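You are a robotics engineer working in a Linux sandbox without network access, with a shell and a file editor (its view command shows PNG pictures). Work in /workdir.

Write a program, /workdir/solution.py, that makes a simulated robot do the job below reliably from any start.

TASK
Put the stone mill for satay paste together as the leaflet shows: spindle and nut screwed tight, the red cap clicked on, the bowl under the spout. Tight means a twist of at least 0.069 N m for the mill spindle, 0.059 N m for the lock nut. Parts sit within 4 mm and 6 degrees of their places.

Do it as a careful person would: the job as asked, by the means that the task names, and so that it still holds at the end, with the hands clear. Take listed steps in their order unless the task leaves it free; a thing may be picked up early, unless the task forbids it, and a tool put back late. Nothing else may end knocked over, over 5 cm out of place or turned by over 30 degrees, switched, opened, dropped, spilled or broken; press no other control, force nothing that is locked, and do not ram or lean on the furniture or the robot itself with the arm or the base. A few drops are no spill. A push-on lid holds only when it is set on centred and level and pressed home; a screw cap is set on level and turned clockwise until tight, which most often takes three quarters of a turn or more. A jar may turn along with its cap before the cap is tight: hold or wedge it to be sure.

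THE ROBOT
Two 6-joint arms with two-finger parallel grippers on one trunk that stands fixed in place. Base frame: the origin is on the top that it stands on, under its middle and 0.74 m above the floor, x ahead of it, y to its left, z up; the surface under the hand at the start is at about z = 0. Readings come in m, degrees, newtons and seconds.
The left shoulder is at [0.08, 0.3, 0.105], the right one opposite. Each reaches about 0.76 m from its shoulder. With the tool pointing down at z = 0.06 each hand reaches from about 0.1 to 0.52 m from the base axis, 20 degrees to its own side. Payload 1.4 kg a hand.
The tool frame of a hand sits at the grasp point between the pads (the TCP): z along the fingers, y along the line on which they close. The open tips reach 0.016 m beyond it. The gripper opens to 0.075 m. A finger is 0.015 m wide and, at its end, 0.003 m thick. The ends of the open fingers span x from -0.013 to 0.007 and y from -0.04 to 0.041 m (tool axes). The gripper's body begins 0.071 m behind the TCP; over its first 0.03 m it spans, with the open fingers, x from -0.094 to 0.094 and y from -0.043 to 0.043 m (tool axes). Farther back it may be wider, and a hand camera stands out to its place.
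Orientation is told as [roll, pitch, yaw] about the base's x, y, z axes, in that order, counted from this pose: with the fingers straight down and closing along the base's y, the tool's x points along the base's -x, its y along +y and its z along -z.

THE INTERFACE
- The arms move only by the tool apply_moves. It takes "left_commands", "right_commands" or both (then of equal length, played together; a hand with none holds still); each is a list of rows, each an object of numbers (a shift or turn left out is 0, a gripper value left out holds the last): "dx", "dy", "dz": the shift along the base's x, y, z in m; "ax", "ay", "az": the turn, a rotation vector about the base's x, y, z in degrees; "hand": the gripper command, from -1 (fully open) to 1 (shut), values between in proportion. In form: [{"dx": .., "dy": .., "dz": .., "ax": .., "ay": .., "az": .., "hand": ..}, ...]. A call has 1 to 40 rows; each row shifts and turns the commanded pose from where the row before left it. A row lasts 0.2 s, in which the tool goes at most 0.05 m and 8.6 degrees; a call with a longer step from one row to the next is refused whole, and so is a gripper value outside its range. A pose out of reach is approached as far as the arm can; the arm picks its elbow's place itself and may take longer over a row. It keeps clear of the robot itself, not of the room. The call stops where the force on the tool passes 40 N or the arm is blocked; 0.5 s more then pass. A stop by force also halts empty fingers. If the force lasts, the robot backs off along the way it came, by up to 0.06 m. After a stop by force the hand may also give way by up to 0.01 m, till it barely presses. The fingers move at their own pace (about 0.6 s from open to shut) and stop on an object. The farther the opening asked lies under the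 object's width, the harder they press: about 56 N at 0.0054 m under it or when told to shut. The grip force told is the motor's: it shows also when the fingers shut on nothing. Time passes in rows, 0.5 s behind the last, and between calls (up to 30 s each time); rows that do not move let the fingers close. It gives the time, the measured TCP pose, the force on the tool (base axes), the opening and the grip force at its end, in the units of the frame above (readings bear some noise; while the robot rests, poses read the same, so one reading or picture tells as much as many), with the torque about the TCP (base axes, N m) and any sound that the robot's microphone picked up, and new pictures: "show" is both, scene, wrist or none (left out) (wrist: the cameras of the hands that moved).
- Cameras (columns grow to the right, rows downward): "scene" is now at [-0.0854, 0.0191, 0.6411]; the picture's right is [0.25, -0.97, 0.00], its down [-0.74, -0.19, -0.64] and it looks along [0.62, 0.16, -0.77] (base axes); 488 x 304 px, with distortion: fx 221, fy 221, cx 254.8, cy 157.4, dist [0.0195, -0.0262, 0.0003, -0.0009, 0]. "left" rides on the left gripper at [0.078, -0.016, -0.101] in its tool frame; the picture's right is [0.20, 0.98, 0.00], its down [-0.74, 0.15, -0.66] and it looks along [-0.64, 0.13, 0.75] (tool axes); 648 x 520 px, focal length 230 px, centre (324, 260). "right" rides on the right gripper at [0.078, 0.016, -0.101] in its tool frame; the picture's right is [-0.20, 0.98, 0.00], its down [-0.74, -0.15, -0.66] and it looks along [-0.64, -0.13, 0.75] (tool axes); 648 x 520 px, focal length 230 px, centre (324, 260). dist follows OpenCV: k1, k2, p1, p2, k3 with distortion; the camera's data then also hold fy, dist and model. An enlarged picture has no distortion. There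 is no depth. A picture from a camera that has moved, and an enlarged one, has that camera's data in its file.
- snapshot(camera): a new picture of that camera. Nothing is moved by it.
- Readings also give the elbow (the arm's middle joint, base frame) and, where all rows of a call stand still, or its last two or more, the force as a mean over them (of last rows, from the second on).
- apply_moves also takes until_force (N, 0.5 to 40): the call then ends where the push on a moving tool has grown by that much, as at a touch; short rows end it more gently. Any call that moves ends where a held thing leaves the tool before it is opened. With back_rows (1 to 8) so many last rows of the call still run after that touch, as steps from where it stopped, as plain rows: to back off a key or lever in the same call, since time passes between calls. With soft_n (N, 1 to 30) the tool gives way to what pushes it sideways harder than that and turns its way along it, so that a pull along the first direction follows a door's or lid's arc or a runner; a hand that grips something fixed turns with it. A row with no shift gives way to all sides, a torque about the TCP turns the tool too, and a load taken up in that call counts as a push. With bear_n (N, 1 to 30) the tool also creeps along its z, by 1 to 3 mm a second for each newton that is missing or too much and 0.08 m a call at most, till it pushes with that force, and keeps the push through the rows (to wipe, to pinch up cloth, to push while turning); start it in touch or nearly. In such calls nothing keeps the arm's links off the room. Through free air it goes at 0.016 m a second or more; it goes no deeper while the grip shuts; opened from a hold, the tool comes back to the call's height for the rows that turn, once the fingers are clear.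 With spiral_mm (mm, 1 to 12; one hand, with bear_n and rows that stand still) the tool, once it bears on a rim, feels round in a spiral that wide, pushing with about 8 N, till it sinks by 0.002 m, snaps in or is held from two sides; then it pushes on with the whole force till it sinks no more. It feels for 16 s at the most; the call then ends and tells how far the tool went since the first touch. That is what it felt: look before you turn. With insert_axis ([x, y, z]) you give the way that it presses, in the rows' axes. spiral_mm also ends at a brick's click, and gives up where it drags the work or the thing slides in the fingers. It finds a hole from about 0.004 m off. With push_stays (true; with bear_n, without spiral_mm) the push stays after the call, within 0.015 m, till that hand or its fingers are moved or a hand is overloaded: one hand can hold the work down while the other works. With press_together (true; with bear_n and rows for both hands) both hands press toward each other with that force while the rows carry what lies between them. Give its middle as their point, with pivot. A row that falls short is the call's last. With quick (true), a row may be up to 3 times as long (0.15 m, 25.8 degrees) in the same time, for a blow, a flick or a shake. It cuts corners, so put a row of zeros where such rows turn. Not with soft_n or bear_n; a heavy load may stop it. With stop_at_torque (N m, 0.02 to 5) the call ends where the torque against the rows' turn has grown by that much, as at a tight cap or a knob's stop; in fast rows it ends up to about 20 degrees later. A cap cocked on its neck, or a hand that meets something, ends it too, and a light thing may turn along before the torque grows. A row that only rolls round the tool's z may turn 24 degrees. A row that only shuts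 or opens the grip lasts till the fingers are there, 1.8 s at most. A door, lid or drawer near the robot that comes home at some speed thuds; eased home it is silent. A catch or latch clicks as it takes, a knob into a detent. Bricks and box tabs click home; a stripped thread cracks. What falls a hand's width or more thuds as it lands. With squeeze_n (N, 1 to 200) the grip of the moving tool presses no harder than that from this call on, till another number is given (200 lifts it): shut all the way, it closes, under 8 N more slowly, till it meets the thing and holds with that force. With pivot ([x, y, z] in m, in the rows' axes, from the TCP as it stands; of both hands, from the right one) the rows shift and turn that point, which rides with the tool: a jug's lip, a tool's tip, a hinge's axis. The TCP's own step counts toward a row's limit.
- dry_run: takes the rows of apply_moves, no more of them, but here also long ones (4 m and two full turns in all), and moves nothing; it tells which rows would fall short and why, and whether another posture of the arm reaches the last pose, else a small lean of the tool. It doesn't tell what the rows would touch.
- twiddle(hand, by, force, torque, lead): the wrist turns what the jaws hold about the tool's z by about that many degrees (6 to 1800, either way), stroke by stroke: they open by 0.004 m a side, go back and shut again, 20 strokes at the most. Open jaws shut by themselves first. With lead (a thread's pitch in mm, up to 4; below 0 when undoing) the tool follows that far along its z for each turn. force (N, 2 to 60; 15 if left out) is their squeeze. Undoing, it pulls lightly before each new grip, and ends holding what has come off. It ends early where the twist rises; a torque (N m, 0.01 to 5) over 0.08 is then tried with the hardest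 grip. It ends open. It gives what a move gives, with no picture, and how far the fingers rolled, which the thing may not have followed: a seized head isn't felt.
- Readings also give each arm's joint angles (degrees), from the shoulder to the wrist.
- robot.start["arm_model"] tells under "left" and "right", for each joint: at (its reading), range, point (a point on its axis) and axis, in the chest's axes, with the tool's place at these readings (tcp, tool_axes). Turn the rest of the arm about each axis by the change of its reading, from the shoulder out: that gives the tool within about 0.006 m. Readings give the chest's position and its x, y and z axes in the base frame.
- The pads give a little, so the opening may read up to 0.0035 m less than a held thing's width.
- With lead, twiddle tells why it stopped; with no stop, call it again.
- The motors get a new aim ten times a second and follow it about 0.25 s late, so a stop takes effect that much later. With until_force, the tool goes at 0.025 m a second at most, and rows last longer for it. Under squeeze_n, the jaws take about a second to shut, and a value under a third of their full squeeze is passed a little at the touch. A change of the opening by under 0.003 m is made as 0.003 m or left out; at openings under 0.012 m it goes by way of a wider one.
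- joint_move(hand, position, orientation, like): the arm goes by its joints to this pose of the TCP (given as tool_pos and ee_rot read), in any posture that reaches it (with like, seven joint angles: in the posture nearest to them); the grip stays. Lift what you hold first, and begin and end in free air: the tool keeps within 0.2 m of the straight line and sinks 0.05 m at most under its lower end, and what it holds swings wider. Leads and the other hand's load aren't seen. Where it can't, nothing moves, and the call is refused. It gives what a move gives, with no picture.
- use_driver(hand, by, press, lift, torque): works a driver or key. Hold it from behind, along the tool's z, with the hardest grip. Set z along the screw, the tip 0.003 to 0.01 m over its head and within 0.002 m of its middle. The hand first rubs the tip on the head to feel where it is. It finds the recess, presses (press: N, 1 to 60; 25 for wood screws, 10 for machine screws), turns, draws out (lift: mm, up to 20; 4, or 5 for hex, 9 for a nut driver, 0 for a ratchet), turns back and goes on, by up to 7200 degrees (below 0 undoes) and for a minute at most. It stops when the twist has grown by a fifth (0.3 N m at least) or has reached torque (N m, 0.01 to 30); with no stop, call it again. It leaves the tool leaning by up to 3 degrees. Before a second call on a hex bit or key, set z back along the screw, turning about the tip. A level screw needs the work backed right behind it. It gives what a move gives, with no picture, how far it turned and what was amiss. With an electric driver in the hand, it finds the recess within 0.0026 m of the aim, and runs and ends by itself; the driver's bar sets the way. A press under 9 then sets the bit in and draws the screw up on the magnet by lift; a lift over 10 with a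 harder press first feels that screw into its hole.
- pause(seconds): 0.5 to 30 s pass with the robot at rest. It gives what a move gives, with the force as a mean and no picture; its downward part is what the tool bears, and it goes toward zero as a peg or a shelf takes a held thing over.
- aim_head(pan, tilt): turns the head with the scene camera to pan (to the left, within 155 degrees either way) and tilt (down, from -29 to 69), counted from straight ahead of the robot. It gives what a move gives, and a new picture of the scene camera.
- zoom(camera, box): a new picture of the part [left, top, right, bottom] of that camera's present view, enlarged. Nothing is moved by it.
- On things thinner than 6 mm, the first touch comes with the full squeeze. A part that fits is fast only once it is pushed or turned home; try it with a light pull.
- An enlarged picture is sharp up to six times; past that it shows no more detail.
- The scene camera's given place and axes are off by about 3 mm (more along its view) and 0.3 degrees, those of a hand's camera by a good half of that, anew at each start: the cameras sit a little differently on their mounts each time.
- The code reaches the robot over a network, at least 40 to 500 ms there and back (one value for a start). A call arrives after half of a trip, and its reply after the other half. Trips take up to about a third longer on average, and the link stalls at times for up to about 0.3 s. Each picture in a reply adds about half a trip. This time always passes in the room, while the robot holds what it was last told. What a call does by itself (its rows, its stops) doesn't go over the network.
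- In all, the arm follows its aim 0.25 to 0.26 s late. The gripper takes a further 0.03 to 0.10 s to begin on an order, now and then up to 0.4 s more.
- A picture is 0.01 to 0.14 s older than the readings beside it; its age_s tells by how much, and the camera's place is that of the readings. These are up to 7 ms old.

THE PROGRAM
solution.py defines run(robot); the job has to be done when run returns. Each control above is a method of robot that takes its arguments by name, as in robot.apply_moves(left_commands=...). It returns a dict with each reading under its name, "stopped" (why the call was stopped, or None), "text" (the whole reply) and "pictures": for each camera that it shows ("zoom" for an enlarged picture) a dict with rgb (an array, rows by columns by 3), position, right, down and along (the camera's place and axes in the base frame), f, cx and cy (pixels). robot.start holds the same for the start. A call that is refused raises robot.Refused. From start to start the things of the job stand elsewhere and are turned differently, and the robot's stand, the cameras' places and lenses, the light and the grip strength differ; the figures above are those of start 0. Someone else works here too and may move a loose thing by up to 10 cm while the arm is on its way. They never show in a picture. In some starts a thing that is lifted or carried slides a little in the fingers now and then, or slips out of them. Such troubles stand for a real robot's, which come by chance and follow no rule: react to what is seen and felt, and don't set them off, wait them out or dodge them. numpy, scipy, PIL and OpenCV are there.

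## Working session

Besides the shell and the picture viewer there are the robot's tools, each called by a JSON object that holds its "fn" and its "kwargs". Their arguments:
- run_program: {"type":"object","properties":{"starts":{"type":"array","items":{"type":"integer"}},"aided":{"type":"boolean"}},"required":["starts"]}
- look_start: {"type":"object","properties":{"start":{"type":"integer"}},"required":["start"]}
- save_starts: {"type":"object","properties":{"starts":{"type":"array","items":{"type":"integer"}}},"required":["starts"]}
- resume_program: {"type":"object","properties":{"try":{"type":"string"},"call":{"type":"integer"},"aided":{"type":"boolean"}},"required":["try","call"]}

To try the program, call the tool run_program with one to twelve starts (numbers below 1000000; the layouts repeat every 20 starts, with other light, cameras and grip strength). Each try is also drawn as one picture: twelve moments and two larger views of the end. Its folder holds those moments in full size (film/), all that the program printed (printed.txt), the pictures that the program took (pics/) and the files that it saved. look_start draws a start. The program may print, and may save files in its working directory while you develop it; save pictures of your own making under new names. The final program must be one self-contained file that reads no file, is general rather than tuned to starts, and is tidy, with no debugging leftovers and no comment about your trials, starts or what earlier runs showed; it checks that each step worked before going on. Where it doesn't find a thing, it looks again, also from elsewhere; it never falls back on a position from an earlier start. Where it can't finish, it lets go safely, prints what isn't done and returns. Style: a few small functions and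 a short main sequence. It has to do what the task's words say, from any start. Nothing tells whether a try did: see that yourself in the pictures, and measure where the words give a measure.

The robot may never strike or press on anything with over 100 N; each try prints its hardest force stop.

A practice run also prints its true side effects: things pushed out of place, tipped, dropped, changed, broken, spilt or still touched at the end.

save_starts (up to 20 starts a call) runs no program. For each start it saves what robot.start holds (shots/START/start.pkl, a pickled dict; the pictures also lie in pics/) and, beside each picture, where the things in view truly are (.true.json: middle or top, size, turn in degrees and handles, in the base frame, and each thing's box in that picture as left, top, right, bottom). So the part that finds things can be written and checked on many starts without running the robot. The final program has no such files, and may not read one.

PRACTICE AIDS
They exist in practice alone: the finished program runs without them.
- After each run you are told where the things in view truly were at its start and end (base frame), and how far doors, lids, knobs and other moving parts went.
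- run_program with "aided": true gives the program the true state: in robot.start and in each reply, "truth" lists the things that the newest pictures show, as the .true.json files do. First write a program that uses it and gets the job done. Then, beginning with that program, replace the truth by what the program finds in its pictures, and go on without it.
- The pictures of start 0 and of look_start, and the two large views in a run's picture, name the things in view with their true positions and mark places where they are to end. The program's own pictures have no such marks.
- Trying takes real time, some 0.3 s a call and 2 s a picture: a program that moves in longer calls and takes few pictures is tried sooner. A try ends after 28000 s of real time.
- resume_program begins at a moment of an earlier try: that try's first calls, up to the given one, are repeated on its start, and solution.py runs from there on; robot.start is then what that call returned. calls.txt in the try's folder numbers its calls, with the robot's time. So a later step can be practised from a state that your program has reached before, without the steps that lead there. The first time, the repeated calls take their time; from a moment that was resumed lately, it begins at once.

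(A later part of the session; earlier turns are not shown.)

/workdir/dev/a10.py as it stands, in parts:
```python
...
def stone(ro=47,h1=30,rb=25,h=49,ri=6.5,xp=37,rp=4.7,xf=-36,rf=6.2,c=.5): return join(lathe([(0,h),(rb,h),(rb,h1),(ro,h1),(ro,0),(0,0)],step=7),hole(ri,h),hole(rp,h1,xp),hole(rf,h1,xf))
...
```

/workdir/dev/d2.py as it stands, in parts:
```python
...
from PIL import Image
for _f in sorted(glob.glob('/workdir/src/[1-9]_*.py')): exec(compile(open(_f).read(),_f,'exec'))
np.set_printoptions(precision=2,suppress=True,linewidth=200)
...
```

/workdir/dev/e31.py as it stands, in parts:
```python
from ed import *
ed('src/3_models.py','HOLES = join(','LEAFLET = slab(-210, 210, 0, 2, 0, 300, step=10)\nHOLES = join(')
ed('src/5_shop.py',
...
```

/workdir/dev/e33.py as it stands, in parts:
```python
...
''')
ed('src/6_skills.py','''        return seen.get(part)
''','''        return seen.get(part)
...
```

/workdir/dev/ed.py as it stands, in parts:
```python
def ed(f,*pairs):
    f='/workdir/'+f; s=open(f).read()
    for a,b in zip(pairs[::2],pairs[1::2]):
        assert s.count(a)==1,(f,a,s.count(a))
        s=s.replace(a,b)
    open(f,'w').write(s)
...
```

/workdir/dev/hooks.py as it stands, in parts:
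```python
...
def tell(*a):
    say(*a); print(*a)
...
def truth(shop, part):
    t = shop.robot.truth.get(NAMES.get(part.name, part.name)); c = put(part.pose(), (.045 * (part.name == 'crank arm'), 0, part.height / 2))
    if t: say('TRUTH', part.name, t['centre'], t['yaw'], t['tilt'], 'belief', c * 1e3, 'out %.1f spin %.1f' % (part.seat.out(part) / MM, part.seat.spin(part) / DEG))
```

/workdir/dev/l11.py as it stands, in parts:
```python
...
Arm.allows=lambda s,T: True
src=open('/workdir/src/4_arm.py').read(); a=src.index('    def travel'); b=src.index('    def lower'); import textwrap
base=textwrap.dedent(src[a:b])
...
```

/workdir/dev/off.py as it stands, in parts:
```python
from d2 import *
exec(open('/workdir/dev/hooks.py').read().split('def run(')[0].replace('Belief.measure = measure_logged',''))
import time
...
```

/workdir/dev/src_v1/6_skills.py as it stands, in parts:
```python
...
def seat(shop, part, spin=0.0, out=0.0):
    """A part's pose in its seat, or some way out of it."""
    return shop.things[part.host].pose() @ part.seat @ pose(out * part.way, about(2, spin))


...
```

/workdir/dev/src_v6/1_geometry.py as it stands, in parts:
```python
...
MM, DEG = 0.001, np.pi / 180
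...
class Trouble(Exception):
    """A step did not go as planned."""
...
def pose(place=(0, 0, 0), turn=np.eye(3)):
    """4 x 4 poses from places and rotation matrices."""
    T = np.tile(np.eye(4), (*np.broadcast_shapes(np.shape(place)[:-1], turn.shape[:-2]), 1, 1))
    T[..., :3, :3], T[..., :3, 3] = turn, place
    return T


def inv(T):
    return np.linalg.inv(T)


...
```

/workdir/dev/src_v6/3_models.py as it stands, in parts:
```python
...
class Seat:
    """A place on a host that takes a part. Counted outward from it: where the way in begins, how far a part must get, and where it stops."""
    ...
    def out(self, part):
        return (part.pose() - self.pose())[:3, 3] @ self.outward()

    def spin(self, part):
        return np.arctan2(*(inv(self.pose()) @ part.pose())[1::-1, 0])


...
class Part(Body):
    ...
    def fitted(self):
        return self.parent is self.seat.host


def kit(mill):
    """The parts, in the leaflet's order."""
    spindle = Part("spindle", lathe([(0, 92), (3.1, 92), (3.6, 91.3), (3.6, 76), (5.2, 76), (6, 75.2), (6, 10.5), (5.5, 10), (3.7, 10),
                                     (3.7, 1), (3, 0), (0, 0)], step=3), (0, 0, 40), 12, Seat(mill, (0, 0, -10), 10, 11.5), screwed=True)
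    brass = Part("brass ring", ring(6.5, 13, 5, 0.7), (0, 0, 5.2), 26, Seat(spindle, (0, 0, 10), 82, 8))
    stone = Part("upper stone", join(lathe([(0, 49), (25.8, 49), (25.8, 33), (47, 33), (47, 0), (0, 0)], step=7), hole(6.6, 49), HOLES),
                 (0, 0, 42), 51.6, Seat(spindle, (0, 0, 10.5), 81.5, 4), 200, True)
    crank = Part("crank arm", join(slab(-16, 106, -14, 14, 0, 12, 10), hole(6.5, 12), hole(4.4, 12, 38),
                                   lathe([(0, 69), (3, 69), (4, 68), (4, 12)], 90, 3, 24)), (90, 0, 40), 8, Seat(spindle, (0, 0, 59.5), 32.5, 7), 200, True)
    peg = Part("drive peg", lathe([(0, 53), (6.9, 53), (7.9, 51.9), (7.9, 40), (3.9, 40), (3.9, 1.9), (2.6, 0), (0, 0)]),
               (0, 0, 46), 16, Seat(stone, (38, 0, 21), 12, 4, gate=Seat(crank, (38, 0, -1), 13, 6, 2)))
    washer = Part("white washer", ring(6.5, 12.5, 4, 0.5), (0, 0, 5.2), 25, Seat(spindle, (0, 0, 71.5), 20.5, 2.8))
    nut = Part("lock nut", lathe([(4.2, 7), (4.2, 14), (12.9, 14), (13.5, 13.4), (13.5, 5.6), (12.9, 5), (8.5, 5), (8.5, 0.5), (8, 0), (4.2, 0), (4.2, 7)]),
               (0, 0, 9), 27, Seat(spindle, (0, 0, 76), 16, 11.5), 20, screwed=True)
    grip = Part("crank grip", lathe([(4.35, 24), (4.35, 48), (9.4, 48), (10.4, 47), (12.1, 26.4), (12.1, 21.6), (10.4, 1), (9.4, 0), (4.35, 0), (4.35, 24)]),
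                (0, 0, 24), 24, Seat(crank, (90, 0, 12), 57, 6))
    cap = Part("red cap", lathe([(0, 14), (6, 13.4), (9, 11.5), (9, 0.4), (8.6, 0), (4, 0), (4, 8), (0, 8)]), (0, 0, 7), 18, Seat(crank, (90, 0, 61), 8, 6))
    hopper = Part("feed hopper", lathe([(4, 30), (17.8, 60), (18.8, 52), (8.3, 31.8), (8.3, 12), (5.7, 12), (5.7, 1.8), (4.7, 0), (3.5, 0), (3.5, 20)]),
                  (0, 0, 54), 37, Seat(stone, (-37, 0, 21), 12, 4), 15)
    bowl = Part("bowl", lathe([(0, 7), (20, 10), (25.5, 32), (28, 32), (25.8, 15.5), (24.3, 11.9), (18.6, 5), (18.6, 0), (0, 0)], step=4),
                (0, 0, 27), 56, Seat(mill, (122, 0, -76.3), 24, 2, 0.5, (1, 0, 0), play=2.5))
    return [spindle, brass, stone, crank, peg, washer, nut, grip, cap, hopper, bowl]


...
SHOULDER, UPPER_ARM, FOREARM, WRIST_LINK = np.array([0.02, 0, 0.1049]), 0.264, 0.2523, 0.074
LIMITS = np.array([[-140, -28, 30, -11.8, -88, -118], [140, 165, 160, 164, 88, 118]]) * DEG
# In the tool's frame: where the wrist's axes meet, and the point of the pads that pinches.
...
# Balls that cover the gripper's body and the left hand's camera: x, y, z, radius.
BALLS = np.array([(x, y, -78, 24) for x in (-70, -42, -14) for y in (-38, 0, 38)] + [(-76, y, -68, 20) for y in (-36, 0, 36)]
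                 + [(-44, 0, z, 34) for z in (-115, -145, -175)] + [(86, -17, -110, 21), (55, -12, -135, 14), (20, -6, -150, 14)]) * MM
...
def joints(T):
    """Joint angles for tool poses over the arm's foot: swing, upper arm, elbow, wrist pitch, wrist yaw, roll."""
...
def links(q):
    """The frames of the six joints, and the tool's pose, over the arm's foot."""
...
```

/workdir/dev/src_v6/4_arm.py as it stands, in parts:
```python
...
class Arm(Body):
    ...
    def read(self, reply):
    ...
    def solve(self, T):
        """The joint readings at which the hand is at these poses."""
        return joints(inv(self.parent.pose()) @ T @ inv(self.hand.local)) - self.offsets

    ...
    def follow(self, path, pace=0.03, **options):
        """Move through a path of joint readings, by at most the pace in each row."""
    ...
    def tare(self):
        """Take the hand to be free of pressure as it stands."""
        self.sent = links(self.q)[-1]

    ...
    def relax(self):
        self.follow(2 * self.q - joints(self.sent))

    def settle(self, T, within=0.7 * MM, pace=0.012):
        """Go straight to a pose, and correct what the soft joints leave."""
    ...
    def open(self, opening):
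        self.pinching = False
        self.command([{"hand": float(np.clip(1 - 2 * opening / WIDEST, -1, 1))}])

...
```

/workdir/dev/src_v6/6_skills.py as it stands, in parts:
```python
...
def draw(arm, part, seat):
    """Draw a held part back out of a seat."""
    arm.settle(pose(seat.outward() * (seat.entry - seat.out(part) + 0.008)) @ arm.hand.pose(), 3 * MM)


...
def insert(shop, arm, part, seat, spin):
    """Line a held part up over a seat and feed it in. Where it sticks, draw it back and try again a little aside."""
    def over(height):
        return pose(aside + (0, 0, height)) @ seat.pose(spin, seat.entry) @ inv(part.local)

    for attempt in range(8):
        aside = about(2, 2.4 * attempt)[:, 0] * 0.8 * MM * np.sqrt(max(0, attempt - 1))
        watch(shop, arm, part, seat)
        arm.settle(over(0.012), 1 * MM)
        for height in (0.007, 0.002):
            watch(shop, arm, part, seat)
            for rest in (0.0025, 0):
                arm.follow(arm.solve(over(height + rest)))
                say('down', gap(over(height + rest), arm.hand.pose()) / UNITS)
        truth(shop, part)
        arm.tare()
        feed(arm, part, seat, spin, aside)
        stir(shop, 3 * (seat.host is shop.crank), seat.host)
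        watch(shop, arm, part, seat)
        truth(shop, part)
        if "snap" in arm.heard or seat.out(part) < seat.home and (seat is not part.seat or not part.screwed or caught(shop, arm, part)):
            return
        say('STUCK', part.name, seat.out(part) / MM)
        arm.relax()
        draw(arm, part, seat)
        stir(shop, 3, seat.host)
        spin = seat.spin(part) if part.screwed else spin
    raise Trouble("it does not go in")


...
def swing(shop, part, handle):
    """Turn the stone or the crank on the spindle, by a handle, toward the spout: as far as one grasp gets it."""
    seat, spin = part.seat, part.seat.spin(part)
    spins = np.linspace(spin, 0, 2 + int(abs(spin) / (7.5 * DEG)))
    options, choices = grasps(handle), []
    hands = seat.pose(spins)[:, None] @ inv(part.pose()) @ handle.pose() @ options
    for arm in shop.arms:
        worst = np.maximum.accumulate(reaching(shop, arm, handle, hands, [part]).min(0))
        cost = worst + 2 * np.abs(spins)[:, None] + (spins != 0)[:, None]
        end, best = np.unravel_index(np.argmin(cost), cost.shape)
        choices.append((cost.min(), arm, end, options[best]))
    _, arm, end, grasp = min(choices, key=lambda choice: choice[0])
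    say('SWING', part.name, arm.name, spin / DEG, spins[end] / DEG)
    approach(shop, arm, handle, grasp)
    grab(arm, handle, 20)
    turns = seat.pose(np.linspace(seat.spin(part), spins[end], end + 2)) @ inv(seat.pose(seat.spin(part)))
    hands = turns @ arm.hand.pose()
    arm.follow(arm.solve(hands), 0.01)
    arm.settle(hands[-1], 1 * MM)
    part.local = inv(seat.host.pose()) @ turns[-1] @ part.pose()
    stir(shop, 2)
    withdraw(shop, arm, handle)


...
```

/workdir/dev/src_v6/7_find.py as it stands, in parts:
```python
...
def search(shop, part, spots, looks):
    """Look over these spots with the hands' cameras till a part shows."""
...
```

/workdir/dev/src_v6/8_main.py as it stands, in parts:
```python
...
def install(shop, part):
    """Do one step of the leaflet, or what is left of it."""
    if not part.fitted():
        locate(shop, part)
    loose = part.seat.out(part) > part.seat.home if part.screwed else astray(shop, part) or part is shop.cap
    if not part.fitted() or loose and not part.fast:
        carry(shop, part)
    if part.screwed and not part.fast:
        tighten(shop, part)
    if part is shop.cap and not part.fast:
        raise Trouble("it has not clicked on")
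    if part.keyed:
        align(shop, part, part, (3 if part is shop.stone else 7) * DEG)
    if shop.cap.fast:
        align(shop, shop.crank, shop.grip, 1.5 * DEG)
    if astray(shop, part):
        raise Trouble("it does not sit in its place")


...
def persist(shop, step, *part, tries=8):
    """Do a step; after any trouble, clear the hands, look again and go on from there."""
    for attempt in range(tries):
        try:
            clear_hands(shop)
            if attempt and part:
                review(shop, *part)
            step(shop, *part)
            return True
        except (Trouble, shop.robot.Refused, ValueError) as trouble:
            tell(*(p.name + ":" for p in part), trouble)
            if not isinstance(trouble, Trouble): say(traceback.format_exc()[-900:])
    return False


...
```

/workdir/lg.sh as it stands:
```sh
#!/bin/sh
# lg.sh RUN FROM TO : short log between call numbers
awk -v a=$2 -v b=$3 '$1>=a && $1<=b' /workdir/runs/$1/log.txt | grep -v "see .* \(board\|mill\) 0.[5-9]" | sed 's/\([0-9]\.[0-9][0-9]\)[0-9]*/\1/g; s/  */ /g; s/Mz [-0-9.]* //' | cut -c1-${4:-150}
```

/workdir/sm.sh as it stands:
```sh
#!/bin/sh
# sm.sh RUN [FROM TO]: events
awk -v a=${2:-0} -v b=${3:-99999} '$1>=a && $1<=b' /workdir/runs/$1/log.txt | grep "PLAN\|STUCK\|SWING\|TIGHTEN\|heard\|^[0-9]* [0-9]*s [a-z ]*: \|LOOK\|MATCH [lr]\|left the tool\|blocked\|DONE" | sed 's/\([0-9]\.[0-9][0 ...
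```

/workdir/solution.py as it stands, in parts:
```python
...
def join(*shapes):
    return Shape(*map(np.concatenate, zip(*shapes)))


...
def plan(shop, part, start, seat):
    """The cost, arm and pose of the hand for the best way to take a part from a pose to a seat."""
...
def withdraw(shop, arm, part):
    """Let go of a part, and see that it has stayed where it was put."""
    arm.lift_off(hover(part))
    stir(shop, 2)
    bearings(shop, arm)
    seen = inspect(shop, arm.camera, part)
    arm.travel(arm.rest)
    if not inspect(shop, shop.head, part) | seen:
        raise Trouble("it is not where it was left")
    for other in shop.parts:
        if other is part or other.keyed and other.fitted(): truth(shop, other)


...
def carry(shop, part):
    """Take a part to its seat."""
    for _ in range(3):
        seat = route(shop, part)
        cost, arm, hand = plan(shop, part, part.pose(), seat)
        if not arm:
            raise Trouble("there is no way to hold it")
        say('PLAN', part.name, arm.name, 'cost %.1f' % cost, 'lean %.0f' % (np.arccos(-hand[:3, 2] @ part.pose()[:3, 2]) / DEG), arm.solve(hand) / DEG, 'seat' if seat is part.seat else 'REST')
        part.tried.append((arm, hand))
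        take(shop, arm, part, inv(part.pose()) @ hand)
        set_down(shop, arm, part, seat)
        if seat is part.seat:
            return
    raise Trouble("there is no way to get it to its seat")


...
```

View /tmp/a.png

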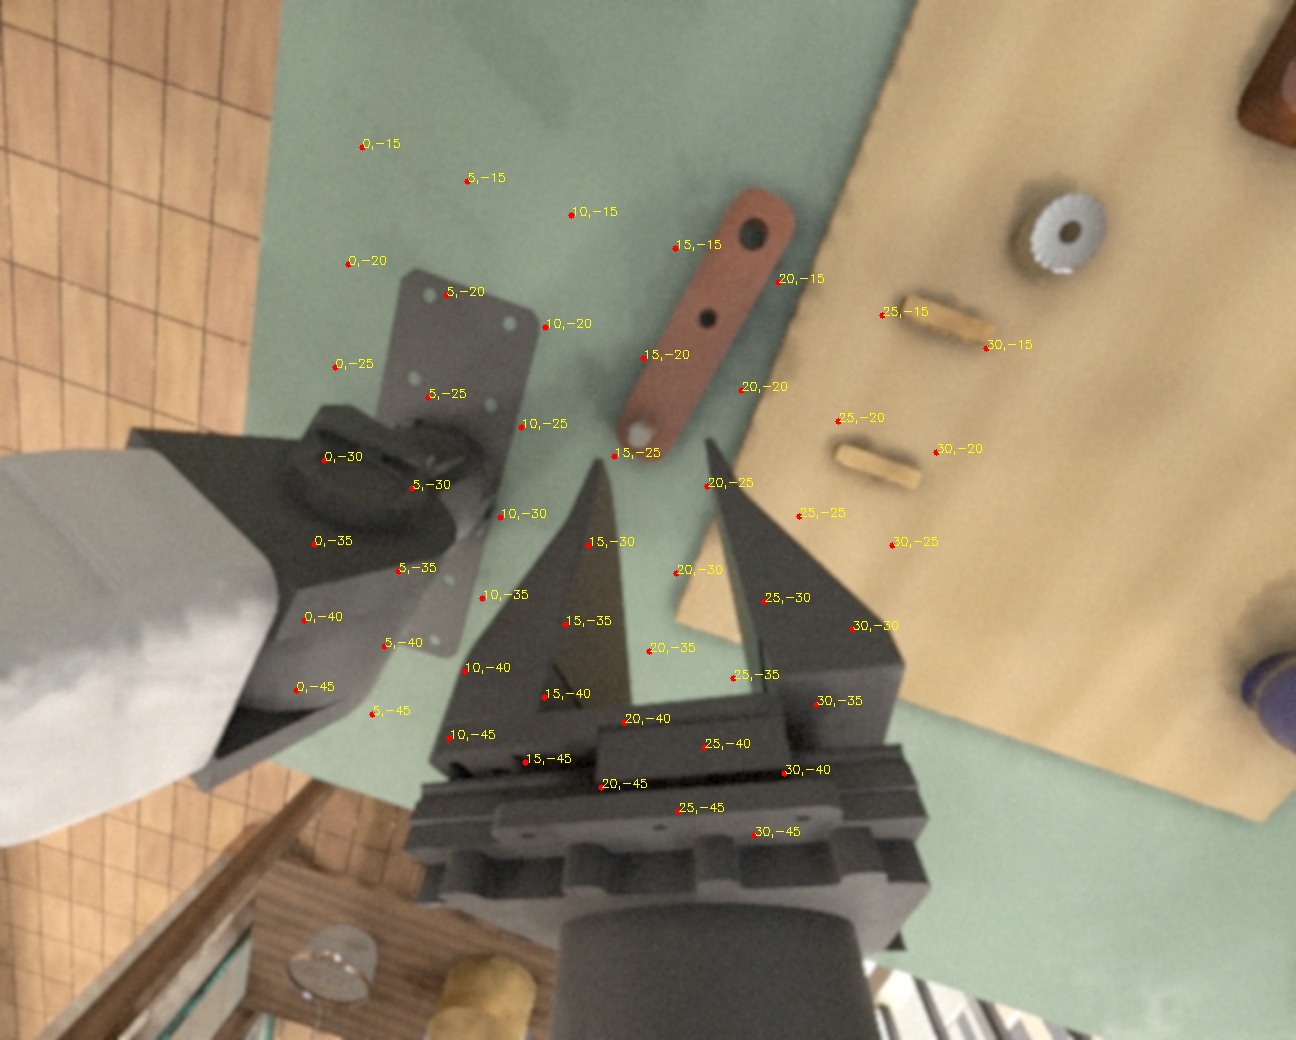

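```bash
cd /workdir; ./sm.sh 032_start54 600 900; N=$(grep "does not sit" runs/032_start54/log.txt | cut -d' ' -f1); ./lg.sh 032_start54 $((N-32)) $((N+8)) 150 | grep -v " mv \|down" | cut -d' ' -f1,3-; echo; ./lg.sh 032_start50 715 775 150 | grep -v " mv .* [0-9][0-9]* \[.*o [2-9]\|down\|scene" | cut -d' ' -f1,3- | head -40
```

```text
636 white washer: it does not sit in its place;655 LOOK white washer left 9 10 0.40 2;656 MATCH left white washer 0.97 17;660 PLAN white washer left cost 1.6 lean 82 ;709 STUCK white washer 4.38;754 LOOK lock nut right 12 12 0.60 13;755 MATCH right lock nut 0.83 23;759 PLAN lock nut right cost 1.5 lean 37 ;816 TIGHTEN left 17 lean 70;
605 see right f700 white washer 0.74 [ 0.25 0.34 0.21 0.02 0.07 -0. ] 
605 see scene f1298 spindle 0.61 [ 0.02 0.02 0.01 -0. 0.01 -0. ] 
605 see right f700 spindle 0.67 [-0.08 -0.03 0. 0.01 -0.04 -0.02] 
605 see scene f1298 white washer 0.72 [-0.27 -0.22 -0.02 0.01 0. -0.01] 
610 see right f700 white washer 0.76 [-0.17 -0.28 -0.18 0.11 -0.03 0. ] 
610 see scene f1298 spindle 0.48 [ 0.01 -0. -0. 0. 0. 0. ] 
610 see right f700 spindle 0.59 [ 0.02 0.01 0.01 -0. 0. 0. ] 
610 see scene f1298 white washer 0.76 [ 0.15 0.14 0.06 0.02 -0.02 0. ] 
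612 TRUTH white washer [0.41, -0.02, 0.18] -82.0 1 belief [415.07 -23.92 185.42] out 22.9 spin -100.3
613 feed 19.77 -0.16 [-0.31 -0.7 0. 0.12 0.12 0.19]
614 feed 16.35 -0.56 [ 0.25 0.2 0. 0.01 -0.15 -0.26]
615 feed 14.37 0.37 [-0.53 0.18 0. -0.31 0.25 -0.11]
616 feed 10.87 -0.11 [ 1.29 -0.56 0. 0.06 0.06 0.24]
617 feed 9.29 1.30 [-0.16 -0.08 0. 0.06 0.06 0.04]
618 feed 5.75 0.80 [-0.43 0.3 0. 0.15 -0.14 -0.01]
619 feed 3.53 1.55 [-0.64 -0.29 0. -0.02 0.12 -0.06]
620 feed 2.71 3.63 [-1.11 0.56 0. -0.38 0.31 -0.11]
621 feed -0.12 3.72 [-0.3 -0.41 0. -0.23 0.18 0.09]
622 feed -0.36 7.36 [-0.24 -0.56 0. -0.46 0.38 -0. ]
623 feed -0.75 10.84 [-0.25 -0.64 0. -0.4 0.44 0.04]
624 feed -0.35 14.11 [-1.25 0.41 0. -0.46 0.38 -0.1 ]
627 see right f700 white washer 0.80 [ 0.14 0.26 0.08 0.38 -0.16 0. ] 
627 see scene f1298 spindle 0.00 [ 0. 0. 0. 0. 0. -0.] MISS
627 see right f700 spindle 0.58 [ 0.03 0.04 0. -0.04 0.01 0. ] 
627 see scene f1298 white washer 0.66 [-0.01 -0.02 -0.01 0.01 0. -0. ] 
627 TRUTH white washer [0.41, -0.02, 0.16] -82.0 1 belief [415.59 -23.17 162.66] out 0.2 spin -100.0
634 see right f438 upper stone 0.74 [-0.03 -0.09 0.05 0.01 0. -0.16] 
634 see right f438 crank arm 0.80 [-0.17 -0. 0. 0.19 0.1 -0.71] 
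634 see right f438 white washer 0.84 [ 1.49 -1.92 4.99 -0.68 0.25 -0.04] 
636 see scene f1297 upper stone 0.81 [-0.11 0.04 0.01 -0. 0. 0.12] 
636 see scene f1297 crank arm 0.84 [-0.08 -0.02 -0.01 0.04 0.01 0.22] 
636 see scene f1297 white washer 0.89 [-0.26 -0.36 -0.3 -0.18 0.13 -0.01] 
636 TRUTH upper stone [0.41, -0.02, 0.12] -89.0 0 belief [415.33 -23.2 123.46] out -0.5 spin 0.0
636 TRUTH crank arm [0.41, -0.07, 0.18] -89.0 8 belief [417.74 -72.11 179.69] out 2.9 spin 1.7
636 TRUTH white washer [0.41, -0.02, 0.16] -86.0 1 belief [414.91 -21.5 167.14] out 4.6 spin -100.0
636 white washer: it does not sit in its place
638 see scene f862 upper stone 0.82 [ 0. -0.04 0. 0. 0. 0.31] 
638 see scene f862 crank arm 0.84 [-0.05 -0.06 0.06 0.02 0.14 0.13] 

718 see left f477 upper stone 0.66 [ 0.03 -0.2 0.07 -0.02 0.01 -0.61] 
718 see left f477 crank arm 0.77 [ 0.18 -0.15 -0.04 2.18 -0.14 -2.02] 
718 see left f477 white washer 0.80 [ 0.24 -0.03 2.28 -1.46 -2.7 -0. ] 
720 TRUTH upper stone [0.41, 0.02, 0.12] -92.0 0 belief [409.95 24.54 123.56] out -0.4 spin -2.1
720 TRUTH crank arm [0.40, -0.02, 0.18] -97.0 6 belief [404.88 -23.13 180.21] out 2.3 spin -6.6
720 TRUTH white washer [0.41, 0.02, 0.16] -76.0 6 belief [410.67 24.52 164.66] out 2.3 spin -169.9
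720 SAVED p6 call 720
722 LOOK lock nut right 9 9 0.61 13
723 MATCH right lock nut 0.57 10
723 see right f700 lock nut 0.67 [-0.13 -4.06 -3.99 -4.6 0.13 1.13] 
723 FOUND lock nut 0.57 10 [ 312.79 -203. 15.52] tilt 70 None
725 TRUTH lock nut [0.31, -0.21, 0.01] 45.0 0 belief [ 312.79 -203. 15.52] out -152.0 spin 63.5
727 PLAN lock nut right cost 4.2 lean 68 [ 27.11 80.49 76.99 25.3 -1.61 -34.8 ] seat
731 see right f700 lock nut 0.48 [ 0.32 1.06 2.1 -0.22 0.38 0.26] 
734 see right f700 lock nut 0.46 [ 0.76 -0.45 0.58 -0.12 -0.05 -1.13] 
742 see right f700 lock nut 0.51 [-0.2 0.15 -0.44 -0.03 -0.19 0.41] 
745 mv r 1 [0. 0. 0.] {'squeeze_n': 20} p [ 318.5 -204.2 30.7] F [0.1, 2.0, -0.8] o 0.0 32.3 
745 lock nut: the fingers missed it
746 mv r 1 [ 1.3 -0.11 0.71] p [ 318.8 -203.7 30.8] F [0.1, -0.2, -0.7] o 0.0 31.5 
747 mv r 1 [0. 0. 0.] p [ 318.6 -203.2 30.9] F [0.1, 0.5, -0.6] o 13.1 0.1 
748 mv r 1 [0. 0. 0.] p [ 318.6 -203.2 30.9] F [0.6, 0.3, -0.8] o 13.1 0.1 
749 mv r 1 [0. 0. 0.] p [ 318.7 -203.2 30.9] F [-0.1, 0.2, 0.2] o 13.1 0.0 
750 mv r 5 [ 0.3 -0.11 49.95] p [ 317.8 -202.3 80.6] F [0.9, -1.1, -1.2] o 13.1 0.0 
751 mv r 20 [ 86.94 -130.73 317.62] p [ 406.7 -335.6 398.3] F [-1.5, 1.3, -3.9] o 13.1 0.1 
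768 FOUND feed hopper 0.86 54 [502.53 402.59 28.84] tilt 0 None
768 FOUND crank grip 0.85 33 [ 538.38 -238.74 30.71] tilt 1 None
768 FOUND red cap 0.82 19 [ 234.8 -156.32 12.65] tilt 8 None
768 FOUND bowl 0.67 50 [ 445.51 -374.29 23.86] tilt 1 None
768 FOUND lock nut 0.64 16 [ 309.57 -223.71 10.41] tilt 2 None
769 mv r 20 [ -85.93 71.09 -274.85] p [ 323.2 -264. 126.3] F [0.2, -0.6, 0.0] o 13.1 0.1 
770 LOOK lock nut right 10 10 0.80 25
771 MATCH right lock nut 0.78 23
771 see right f700 lock nut 0.78 [-0.02 0.43 0.88 0.7 -2.1 0.15] 
771 FOUND lock nut 0.78 23 [ 305.72 -221.82 16.75] tilt 1 None
772 mv r 20 [ 82.54 -66.29 271.1 ] p [ 403.7 -329.8 392.2] F [-0.1, 1.3, -0.8] o 13.1 0.1 
773 TRUTH lock nut [0.30, -0.22, 0.01] 31.0 0 belief [ 306.11 -221.28 15.96] out -156.2 spin 169.6
775 PLAN lock nut right cost 1.5 lean 37 [ 16.44 113.1 42.86 61.46 1.65 -0.12] seat
```

```bash
cd /workdir; ls -d runs/02[0-9]_* runs/03*_* | wc -l; grep -a "left the tool\|thud\|slipped" runs/02[0-9]_*/log.txt runs/03*/log.txt | sed 's/ mv .* \(p \[[^]]*\]\).*\(heard\|stopped\)/ \1 \2/' | cut -c6-200 | head -50
```

```text
75
020_start9/log.txt:1208 1716s   p [ 379.5 -144.5  125.1] stopped in row 3 (right hand): the held thing left the tool; the commanded pose is now the measured one
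021_start26/log.txt:1156 1884s   p [336.3 156.8  58.2] stopped in row 30 (left hand): the held thing left the tool; the commanded pose is now the measured one
021_start35/log.txt:792 1606s   p [128.2 170.2  45.7] stopped in row 1 (left hand): the held thing left the tool; the commanded pose is now the measured one
024_start34/log.txt:740 971s   p [418.5 -16.3 170.6] heard: thud
024_start75/log.txt:360 596s   p [220.9 272.5 109.5] stopped in row 5 (left hand): the held thing left the tool; the commanded pose is now the measured one
024_start77/log.txt:407 787s   p [415.5 -47.4 399.3] heard: thud
030_start22/log.txt:829 1219s   p [256.9 185.4  84.7] stopped in row 7 (left hand): the held thing left the tool; the commanded pose is now the measured one
030_start22/log.txt:1318 1937s   p [ 471.2 -313.1  185.4] stopped in row 12 (right hand): the held thing left the tool; the commanded pose is now the measured one
030_start60/log.txt:762 1167s   p [304.1 -25.7 165.6] stopped in row 5 (left hand): the held thing left the tool; the commanded pose is now the measured one
032_start51/log.txt:937 1744s   p [224.4 282.5 128.1] heard: thud
```

```bash
cd /workdir; cat dev/c1.py; grep -c OK /tmp/c1.txt; grep BAD /tmp/c1.txt
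```

```text
from off import *
Arm.allows=lambda s,T: True
# planner coverage for dropped parts
rng=np.random.default_rng(int(sys.argv[1]))
LIE={0:[90],1:[0],2:[0],3:[0,105,-105],4:[96],5:[0],6:[0,180,30],7:[0,90],8:[0,90,180],9:[103,180],10:[0,180,75]}
for rep in range(int(sys.argv[2])):
  run=['030_start41','030_start60','030_start49','030_start58','030_start27'][rep%5]
  for k in LIE:
    for tilt in LIE[k]:
        shop=with_leaflet(state(run,'p%d'%k),run); p=shop.parts[k]; p.tried=[]
        a,b=p.middle(),p.seat.pose()[:3,3]
        for _ in range(200):
            xy=(a+(b-a)*rng.uniform(0,1))[:2]+rng.normal(0,.07,2)
            R=about(2,rng.uniform(0,7))@about(0,tilt*DEG); T=pose((*xy,0.05),R)@pose(-middle(p.shape))
            pts=put(T,p.shape.points[::3]); low=pts[:,2].min()
            z=[z for z in (0,.009,.0226) if shop.room(pts+(0,0,z-low+.0005),p).min()>0]
            if z and shop.in_reach(pts).all() and shop.clearances(shop.arms[0],(pts+(0,0,z[0]-low+.001))[None],np.zeros(len(pts)),[p]).min()>0 and (z[0]==0 or shop.room(put(T,middle(p.shape))[None]*(1,1,0)+(0,0,z[0]-.002))[0]<0): break
        shop.belief.fix(p,None,raised(T,z[0]-low),np.ones(6)); t0=time.time(); out=[]
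        for hop in range(3):
            seat=route(shop,p); c,arm,H=plan(shop,p,p.pose(),seat); out.append('%.1f%s'%(c,'' if seat is p.seat else '(t%.0f)'%(np.arccos(seat.turn[2,2])/DEG)))
            if not arm or seat is p.seat: break
            g=inv(p.pose())@H; sp=SPINS[placing(shop,arm,p,seat,g[None])[:,0].argmin()]; shop.belief.fix(p,shop.board,seat.pose(sp),np.ones(6))
        print('%-12s t%4d'%(p.name,tilt),'board xy',np.round(put(inv(shop.board.pose()),put(T,middle(p.shape)))[:2]*1e3),'z',z[0],'OK ' if arm and seat is p.seat else 'BAD',*out,'%.0fs'%(time.time()-t0),flush=True)
147
spindle      t  90 board xy [-223.   72.] z 0.009 BAD inf 11s
crank arm    t 105 board xy [91.  4.] z 0.0226 BAD inf 1s
lock nut     t   0 board xy [-107.   -6.] z 0.0226 BAD inf 7s
lock nut     t  30 board xy [-45. -35.] z 0.0226 BAD inf 7s
feed hopper  t 103 board xy [36. 74.] z 0.0226 BAD inf 3s
feed hopper  t 180 board xy [-74. 123.] z 0.0226 BAD inf 6s
brass ring   t   0 board xy [-26. -33.] z 0.0226 BAD inf 1s
brass ring   t   0 board xy [-119.   22.] z 0.0226 BAD inf 10s
crank arm    t-105 board xy [-32. -99.] z 0.009 BAD inf 7s
drive peg    t  96 board xy [-120.   87.] z 0.0226 BAD inf 107s
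crank arm    t 105 board xy [  14. -115.] z 0.009 BAD inf 1s
lock nut     t   0 board xy [-84. -25.] z 0.0226 BAD inf 11s
feed hopper  t 103 board xy [-74. 123.] z 0.0226 BAD inf 4s
lock nut     t   0 board xy [25.  3.] z 0.0226 BAD inf 9s
lock nut     t  30 board xy [-111.   80.] z 0.0226 BAD inf 6s
feed hopper  t 180 board xy [-103.  106.] z 0.0226 BAD inf 7s
lock nut     t   0 board xy [-40. -27.] z 0.0226 BAD inf 10s
lock nut     t 180 board xy [-31. 115.] z 0.0226 BAD inf 6s
red cap      t 180 board xy [-20. 139.] z 0.009 BAD inf 5s
lock nut     t   0 board xy [-68. -26.] z 0.0226 BAD inf 10s
red cap      t  90 board xy [-69. 179.] z 0 BAD inf 3s
```

```bash
cd /workdir; export OMP_NUM_THREADS=1 OPENBLAS_NUM_THREADS=1; cat dev/ed.py; cat > /tmp/e.py <<'E'
import sys; sys.path.insert(0,'/workdir/dev')
from ed import *
ed('3_models.py',"[[-140, -28, 30, -11.8, -88, -118], [140, 165, 160, 164, 88, 118]]","[[-140, -28, 30, -11.8, -83, -118], [140, 165, 160, 164, 83, 118]]",
 "[(-76, y, -68, 20) for","[(-76, y, -68, 22) for",
 "Seat(crank, (90, 0, 12), 57, 6))","Seat(crank, (90, 0, 12), 57, 30))")
ed('4_arm.py',"""        self.follow(2 * self.q - joints(self.sent))
""","""        here = links(self.q)[-1]
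        self.follow(joints(here @ inv(self.sent) @ here))
""")
ed('6_skills.py',"(seat.entry - seat.out(part) + 0.008))","max(0.004, seat.entry - seat.out(part) + 0.008))",
"""        truth(shop, part)
        arm.tare()
""","""        truth(shop, part)
        if seat.out(part) > seat.entry + 0.011:
            raise Trouble("it is caught on the way in")
        arm.tare()
""")
ed('8_main.py',"shop.robot.Refused, ValueError)","shop.robot.Refused, ValueError, IndexError)")
E
python3 /tmp/e.py; grep -h -B1 "^[0-9]* [0-9]*s   mv.*" /dev/null; grep -h "TRUTH" runs/03[02]*/log.txt | wc -l
python3 - <<'E'
import re,glob,collections
D=collections.defaultdict(list)
for f in glob.glob('/workdir/runs/03[02]*/log.txt'):
    L=open(f).read().split('\n')
    for a,b in zip(L,L[1:]):
        if ' down ' in a and 'TRUTH' in b:
            m=re.search(r'TRUTH (.*?) \[.* out ([-\d.]+)',b); D[m[1]].append(float(m[2]))
for k,v in D.items(): print(k,sorted(round(x) for x in v)[:2],sorted(round(x) for x in v)[-12:])
E
```

```text
def ed(f,*pairs):
    f='/workdir/'+f; s=open(f).read()
    for a,b in zip(pairs[::2],pairs[1::2]):
        assert s.count(a)==1,(f,a,s.count(a))
        s=s.replace(a,b)
    open(f,'w').write(s)
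def fn(f,name,new):
    """replace a top-level function"""
    import re
    f='/workdir/'+f; s=open(f).read(); m=re.search(r'^def %s\(.*?(?=^\S|\Z)'%name,s,re.S|re.M); 
    a=m.start(); b=re.search(r'^(def |class |# -|[A-Z_]+ = )|\Z',s[a+4:],re.M).start()+a+4
    open(f,'w').write(s[:a]+(new.strip('\n')+'\n\n\n' if new else '')+s[b:])
1913
spindle [9, 10] [12, 12, 13, 13, 13, 13, 14, 14, 15, 15, 16, 16]
brass ring [82, 82] [84, 84, 84, 84, 84, 85, 85, 85, 85, 86, 86, 87]
upper stone [82, 82] [84, 84, 84, 84, 84, 84, 85, 85, 85, 86, 86, 87]
crank arm [-134, 33] [35, 35, 35, 35, 36, 36, 36, 36, 36, 36, 37, 37]
drive peg [-95, 9] [40, 41, 41, 41, 41, 41, 41, 41, 42, 43, 43, 44]
white washer [19, 21] [23, 23, 23, 23, 23, 23, 23, 23, 23, 24, 24, 24]
lock nut [16, 16] [18, 18, 18, 19, 19, 19, 19, 19, 19, 19, 20, 21]
crank grip [56, 56] [59, 59, 59, 59, 59, 60, 60, 60, 60, 60, 61, 61]
red cap [7, 8] [11, 11, 11, 12, 12, 12, 12, 12, 12, 12, 14, 16]
feed hopper [12, 13] [14, 14, 14, 14, 15, 15, 15, 15, 16, 16, 17, 17]
bowl [22, 22] [24, 24, 24, 24, 24, 24, 24, 24, 24, 24, 24, 25]Traceback (most recent call last):
  File "/tmp/e.py", line 3, in <module>
    ed('3_models.py',"[[-140, -28, 30, -11.8, -88, -118], [140, 165, 160, 164, 88, 118]]","[[-140, -28, 30, -11.8, -83, -118], [140, 165, 160, 164, 83, 118]]",
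    ~~^^^^^^^^^^^^^^^^^^^^^^^^^^^^^^^^^^^^^^^^^^^^^^^^^^^^^^^^^^^^^^^^^^^^^^^^^^^^^^^^^^^^^^^^^^^^^^^^^^^^^^^^^^^^^^^^^^^^^^^^^^^^^^^^^^^^^^^^^^^^^^^^^^^^^^^^^
     "[(-76, y, -68, 20) for","[(-76, y, -68, 22) for",
     ^^^^^^^^^^^^^^^^^^^^^^^^^^^^^^^^^^^^^^^^^^^^^^^^^^
     "Seat(crank, (90, 0, 12), 57, 6))","Seat(crank, (90, 0, 12), 57, 30))")
     ^^^^^^^^^^^^^^^^^^^^^^^^^^^^^^^^^^^^^^^^^^^^^^^^^^^^^^^^^^^^^^^^^^^^^^^
  File "/workdir/dev/ed.py", line 2, in ed
    f='/workdir/'+f; s=open(f).read()
                       ~~~~^^^
FileNotFoundError: [Errno 2] No such file or directory: '/workdir/3_models.py'
```

```bash
cd /workdir; export OMP_NUM_THREADS=1 OPENBLAS_NUM_THREADS=1; sed -i "s/ed('\([0-9]\)/ed('src\/\1/" /tmp/e.py; cat >> /tmp/e.py <<'E'
ed('src/6_skills.py',"""    turns = seat.pose(np.linspace(seat.spin(part), spins[end], end + 2)) @ inv(seat.pose(seat.spin(part)))
    hands = turns @ arm.hand.pose()
    arm.follow(arm.solve(hands), 0.01)
    arm.settle(hands[-1], 1 * MM)
""","""    beyond = spins[end] - shop.peg.fitted() * np.clip(shop.stone.seat.spin(shop.stone), -3 * DEG, 3 * DEG)
    turns = seat.pose(np.r_[np.linspace(seat.spin(part), beyond, end + 2), spins[end]]) @ inv(seat.pose(seat.spin(part)))
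    hands = turns @ arm.hand.pose()
    arm.follow(arm.solve(hands[:-1]), 0.01)
    for hand in hands[-2:]:
        arm.settle(hand, 1 * MM)
""",'''    """Turn the stone or the crank on the spindle, by a handle, toward the spout: as far as one grasp gets it."""
''','''    """Turn the stone or the crank on the spindle, by a handle, toward the spout: as far as one grasp gets it.

    The peg has play, so a crank that drags the stone goes a little beyond its place and then back.
    """
''')
ed('src/8_main.py',"shop.grip, 1.5 * DEG)","shop.grip, 1.1 * DEG)")
E
python3 /tmp/e.py; diff -r dev/src_v6 src; grep -n "say(\|truth(\|tell(\|traceback" src/*
```

```text
diff -r dev/src_v6/3_models.py src/3_models.py
91c91
<                 (0, 0, 24), 24, Seat(crank, (90, 0, 12), 57, 6))
---
>                 (0, 0, 24), 24, Seat(crank, (90, 0, 12), 57, 30))
102c102
< LIMITS = np.array([[-140, -28, 30, -11.8, -88, -118], [140, 165, 160, 164, 88, 118]]) * DEG
---
> LIMITS = np.array([[-140, -28, 30, -11.8, -83, -118], [140, 165, 160, 164, 83, 118]]) * DEG
110c110
< BALLS = np.array([(x, y, -78, 24) for x in (-70, -42, -14) for y in (-38, 0, 38)] + [(-76, y, -68, 20) for y in (-36, 0, 36)]
---
> BALLS = np.array([(x, y, -78, 24) for x in (-70, -42, -14) for y in (-38, 0, 38)] + [(-76, y, -68, 22) for y in (-36, 0, 36)]
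diff -r dev/src_v6/4_arm.py src/4_arm.py
108c108,109
<         self.follow(2 * self.q - joints(self.sent))
---
>         here = links(self.q)[-1]
>         self.follow(joints(here @ inv(self.sent) @ here))
diff -r dev/src_v6/6_skills.py src/6_skills.py
266c266
<     arm.settle(pose(seat.outward() * (seat.entry - seat.out(part) + 0.008)) @ arm.hand.pose(), 3 * MM)
---
>     arm.settle(pose(seat.outward() * max(0.004, seat.entry - seat.out(part) + 0.008)) @ arm.hand.pose(), 3 * MM)
345a346,347
>         if seat.out(part) > seat.entry + 0.011:
>             raise Trouble("it is caught on the way in")
448c450,453
<     """Turn the stone or the crank on the spindle, by a handle, toward the spout: as far as one grasp gets it."""
---
>     """Turn the stone or the crank on the spindle, by a handle, toward the spout: as far as one grasp gets it.
> 
>     The peg has play, so a crank that drags the stone goes a little beyond its place and then back.
>     """
462c467,468
<     turns = seat.pose(np.linspace(seat.spin(part), spins[end], end + 2)) @ inv(seat.pose(seat.spin(part)))
---
>     beyond = spins[end] - shop.peg.fitted() * np.clip(shop.stone.seat.spin(shop.stone), -3 * DEG, 3 * DEG)
>     turns = seat.pose(np.r_[np.linspace(seat.spin(part), beyond, end + 2), spins[end]]) @ inv(seat.pose(seat.spin(part)))
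464,465c470,472
<     arm.follow(arm.solve(hands), 0.01)
<     arm.settle(hands[-1], 1 * MM)
---
>     arm.follow(arm.solve(hands[:-1]), 0.01)
>     for hand in hands[-2:]:
>         arm.settle(hand, 1 * MM)
diff -r dev/src_v6/8_main.py src/8_main.py
29c29
<         align(shop, shop.crank, shop.grip, 1.5 * DEG)
---
>         align(shop, shop.crank, shop.grip, 1.1 * DEG)
74c74
<         except (Trouble, shop.robot.Refused, ValueError) as trouble:
---
>         except (Trouble, shop.robot.Refused, ValueError, IndexError) as trouble:
src/6_skills.py:194:    say('HOLES', view.camera.name, '%.2f' % best.score, best.count, '%.0f' % (gap(T, best.pose)[5] / DEG))
src/6_skills.py:314:        say('feed', out / MM, -arm.pressure() @ seat.outward() / MM, gap(pose(aside) @ seat.pose(spin, out), part.pose()) / UNITS)
src/6_skills.py:327:    say('pull', before / MM, part.seat.out(part) / MM)
src/6_skills.py:344:                say('down', gap(over(height + rest), arm.hand.pose()) / UNITS)
src/6_skills.py:345:        truth(shop, part)
src/6_skills.py:352:        truth(shop, part)
src/6_skills.py:355:        say('STUCK', part.name, seat.out(part) / MM)
src/6_skills.py:373:        if other is part or other.keyed and other.fitted(): truth(shop, other)
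src/6_skills.py:380:        say('press', cap.seat.out(cap) / MM, arm.pressure() / MM, reply.get("heard"), gap(cap.seat.pose(cap.seat.spin(cap)), cap.pose()) / UNITS)
src/6_skills.py:406:        say('PLAN', part.name, arm.name, 'cost %.1f' % cost, 'lean %.0f' % (np.arccos(-hand[:3, 2] @ part.pose()[:3, 2]) / DEG), arm.solve(hand) / DEG, 'seat' if seat is part.seat else 'REST')
src/6_skills.py:423:    say('TIGHTEN', arm.name, len(hands), 'lean %.0f' % (np.arccos(-hands[0, 2, 2]) / DEG))
src/6_skills.py:439:            truth(shop, part)
src/6_skills.py:464:    say('SWING', part.name, arm.name, spin / DEG, spins[end] / DEG)
src/7_find.py:113:    say('MATCH', view.camera.name, part.name, '%.2f %.0f' % (match.score, match.weight))
src/7_find.py:122:    say('FOUND', part.name, '%.2f %.0f' % (match.score, match.weight), put(part.pose(), middle(part.shape)) / MM, 'tilt %.0f' % (np.arccos(part.pose()[2, 2]) / DEG), host and 'in seat')
src/7_find.py:164:            say('MILL', '%.2f' % best.score, best.pose[:3, 3] / MM)
src/7_find.py:229:        say('LOOK', part.name, arm.name, seen.sum(), len(seen), '%.2f %.0f' % (match.score, match.weight))
src/7_find.py:235:            truth(shop, part)
src/8_main.py:75:            tell(*(p.name + ":" for p in part), trouble)
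src/8_main.py:76:            if not isinstance(trouble, Trouble): say(traceback.format_exc()[-900:])
```

```bash
cd /workdir; cat > dev/strip.py <<'E'
import re,sys,glob
s=''.join(open(f).read() for f in sorted(glob.glob('/workdir/src/[1-9]_*.py')))
s=s.replace("""    for other in shop.parts:
        if other is part or other.keyed and other.fitted(): truth(shop, other)
""","")
s=re.sub(r'^ *(say\(|truth\(|if not isinstance\(trouble, Trouble\): say).*\n','',s,flags=re.M)
s=s.replace('tell(*(p.name','print(*(p.name').replace('cost, arm, hand = plan(shop, part, part.pose(), seat)','_, arm, hand = plan(shop, part, part.pose(), seat)')
assert not re.search(r'\b(say|truth|tell)\(',s)
open('/workdir/solution.py','w').write(s.rstrip('\n')+'\n')
E
cat > build.sh <<'E'
#!/bin/sh
cd /workdir
if [ -n "$1" ]; then cat src/[1-9]_*.py dev/hooks.py "$1" > solution.py; else python3 dev/strip.py; fi
python3 -m py_compile solution.py && wc -l solution.py
E
./build.sh; awk '{l=length($0)} l>120{a++} l>130{b++} l>140{c++} l>150{d++} END{print a,b,c,d}' solution.py; python3 -m pyflakes solution.py; python3 -m black --version; python3 - <<'E'
import ast,re
s=open('/workdir/solution.py').read(); t=ast.parse(s)
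names=[n.name for n in ast.walk(t) if isinstance(n,(ast.FunctionDef,ast.ClassDef))]+[x.id for n in t.body if isinstance(n,ast.Assign) for g in n.targets for x in ast.walk(g) if isinstance(x,ast.Name)]
print('unused',[n for n in names if len(re.findall(r'\b%s\b'%n,s))<2])
for f in ast.walk(t):
    if isinstance(f,ast.FunctionDef):
        st={x.id for x in ast.walk(f) if isinstance(x,ast.Name) and isinstance(x.ctx,ast.Store)}|{a.arg for a in f.args.args}; ld={x.id for x in ast.walk(f) if isinstance(x,ast.Name) and isinstance(x.ctx,ast.Load)}
        u=st-ld-{'_','self'}
        if u: print(f.name,u)
print(sorted(((f.end_lineno-f.lineno+1,f.name) for f in ast.walk(t) if isinstance(f,ast.FunctionDef)),reverse=True)[:12])
E
```

```text
1665 solution.py
104 52 20 10
unused []
[(35, 'scan'), (30, 'tighten'), (26, 'swing'), (26, 'insert'), (24, 'measure'), (23, 'guesses'), (22, 'kit'), (20, 'watch'), (19, 'lookout'), (18, 'search'), (17, 'survey'), (17, 'locate')]
python3.13: No module named pyflakes
python3.13: No module named black
```

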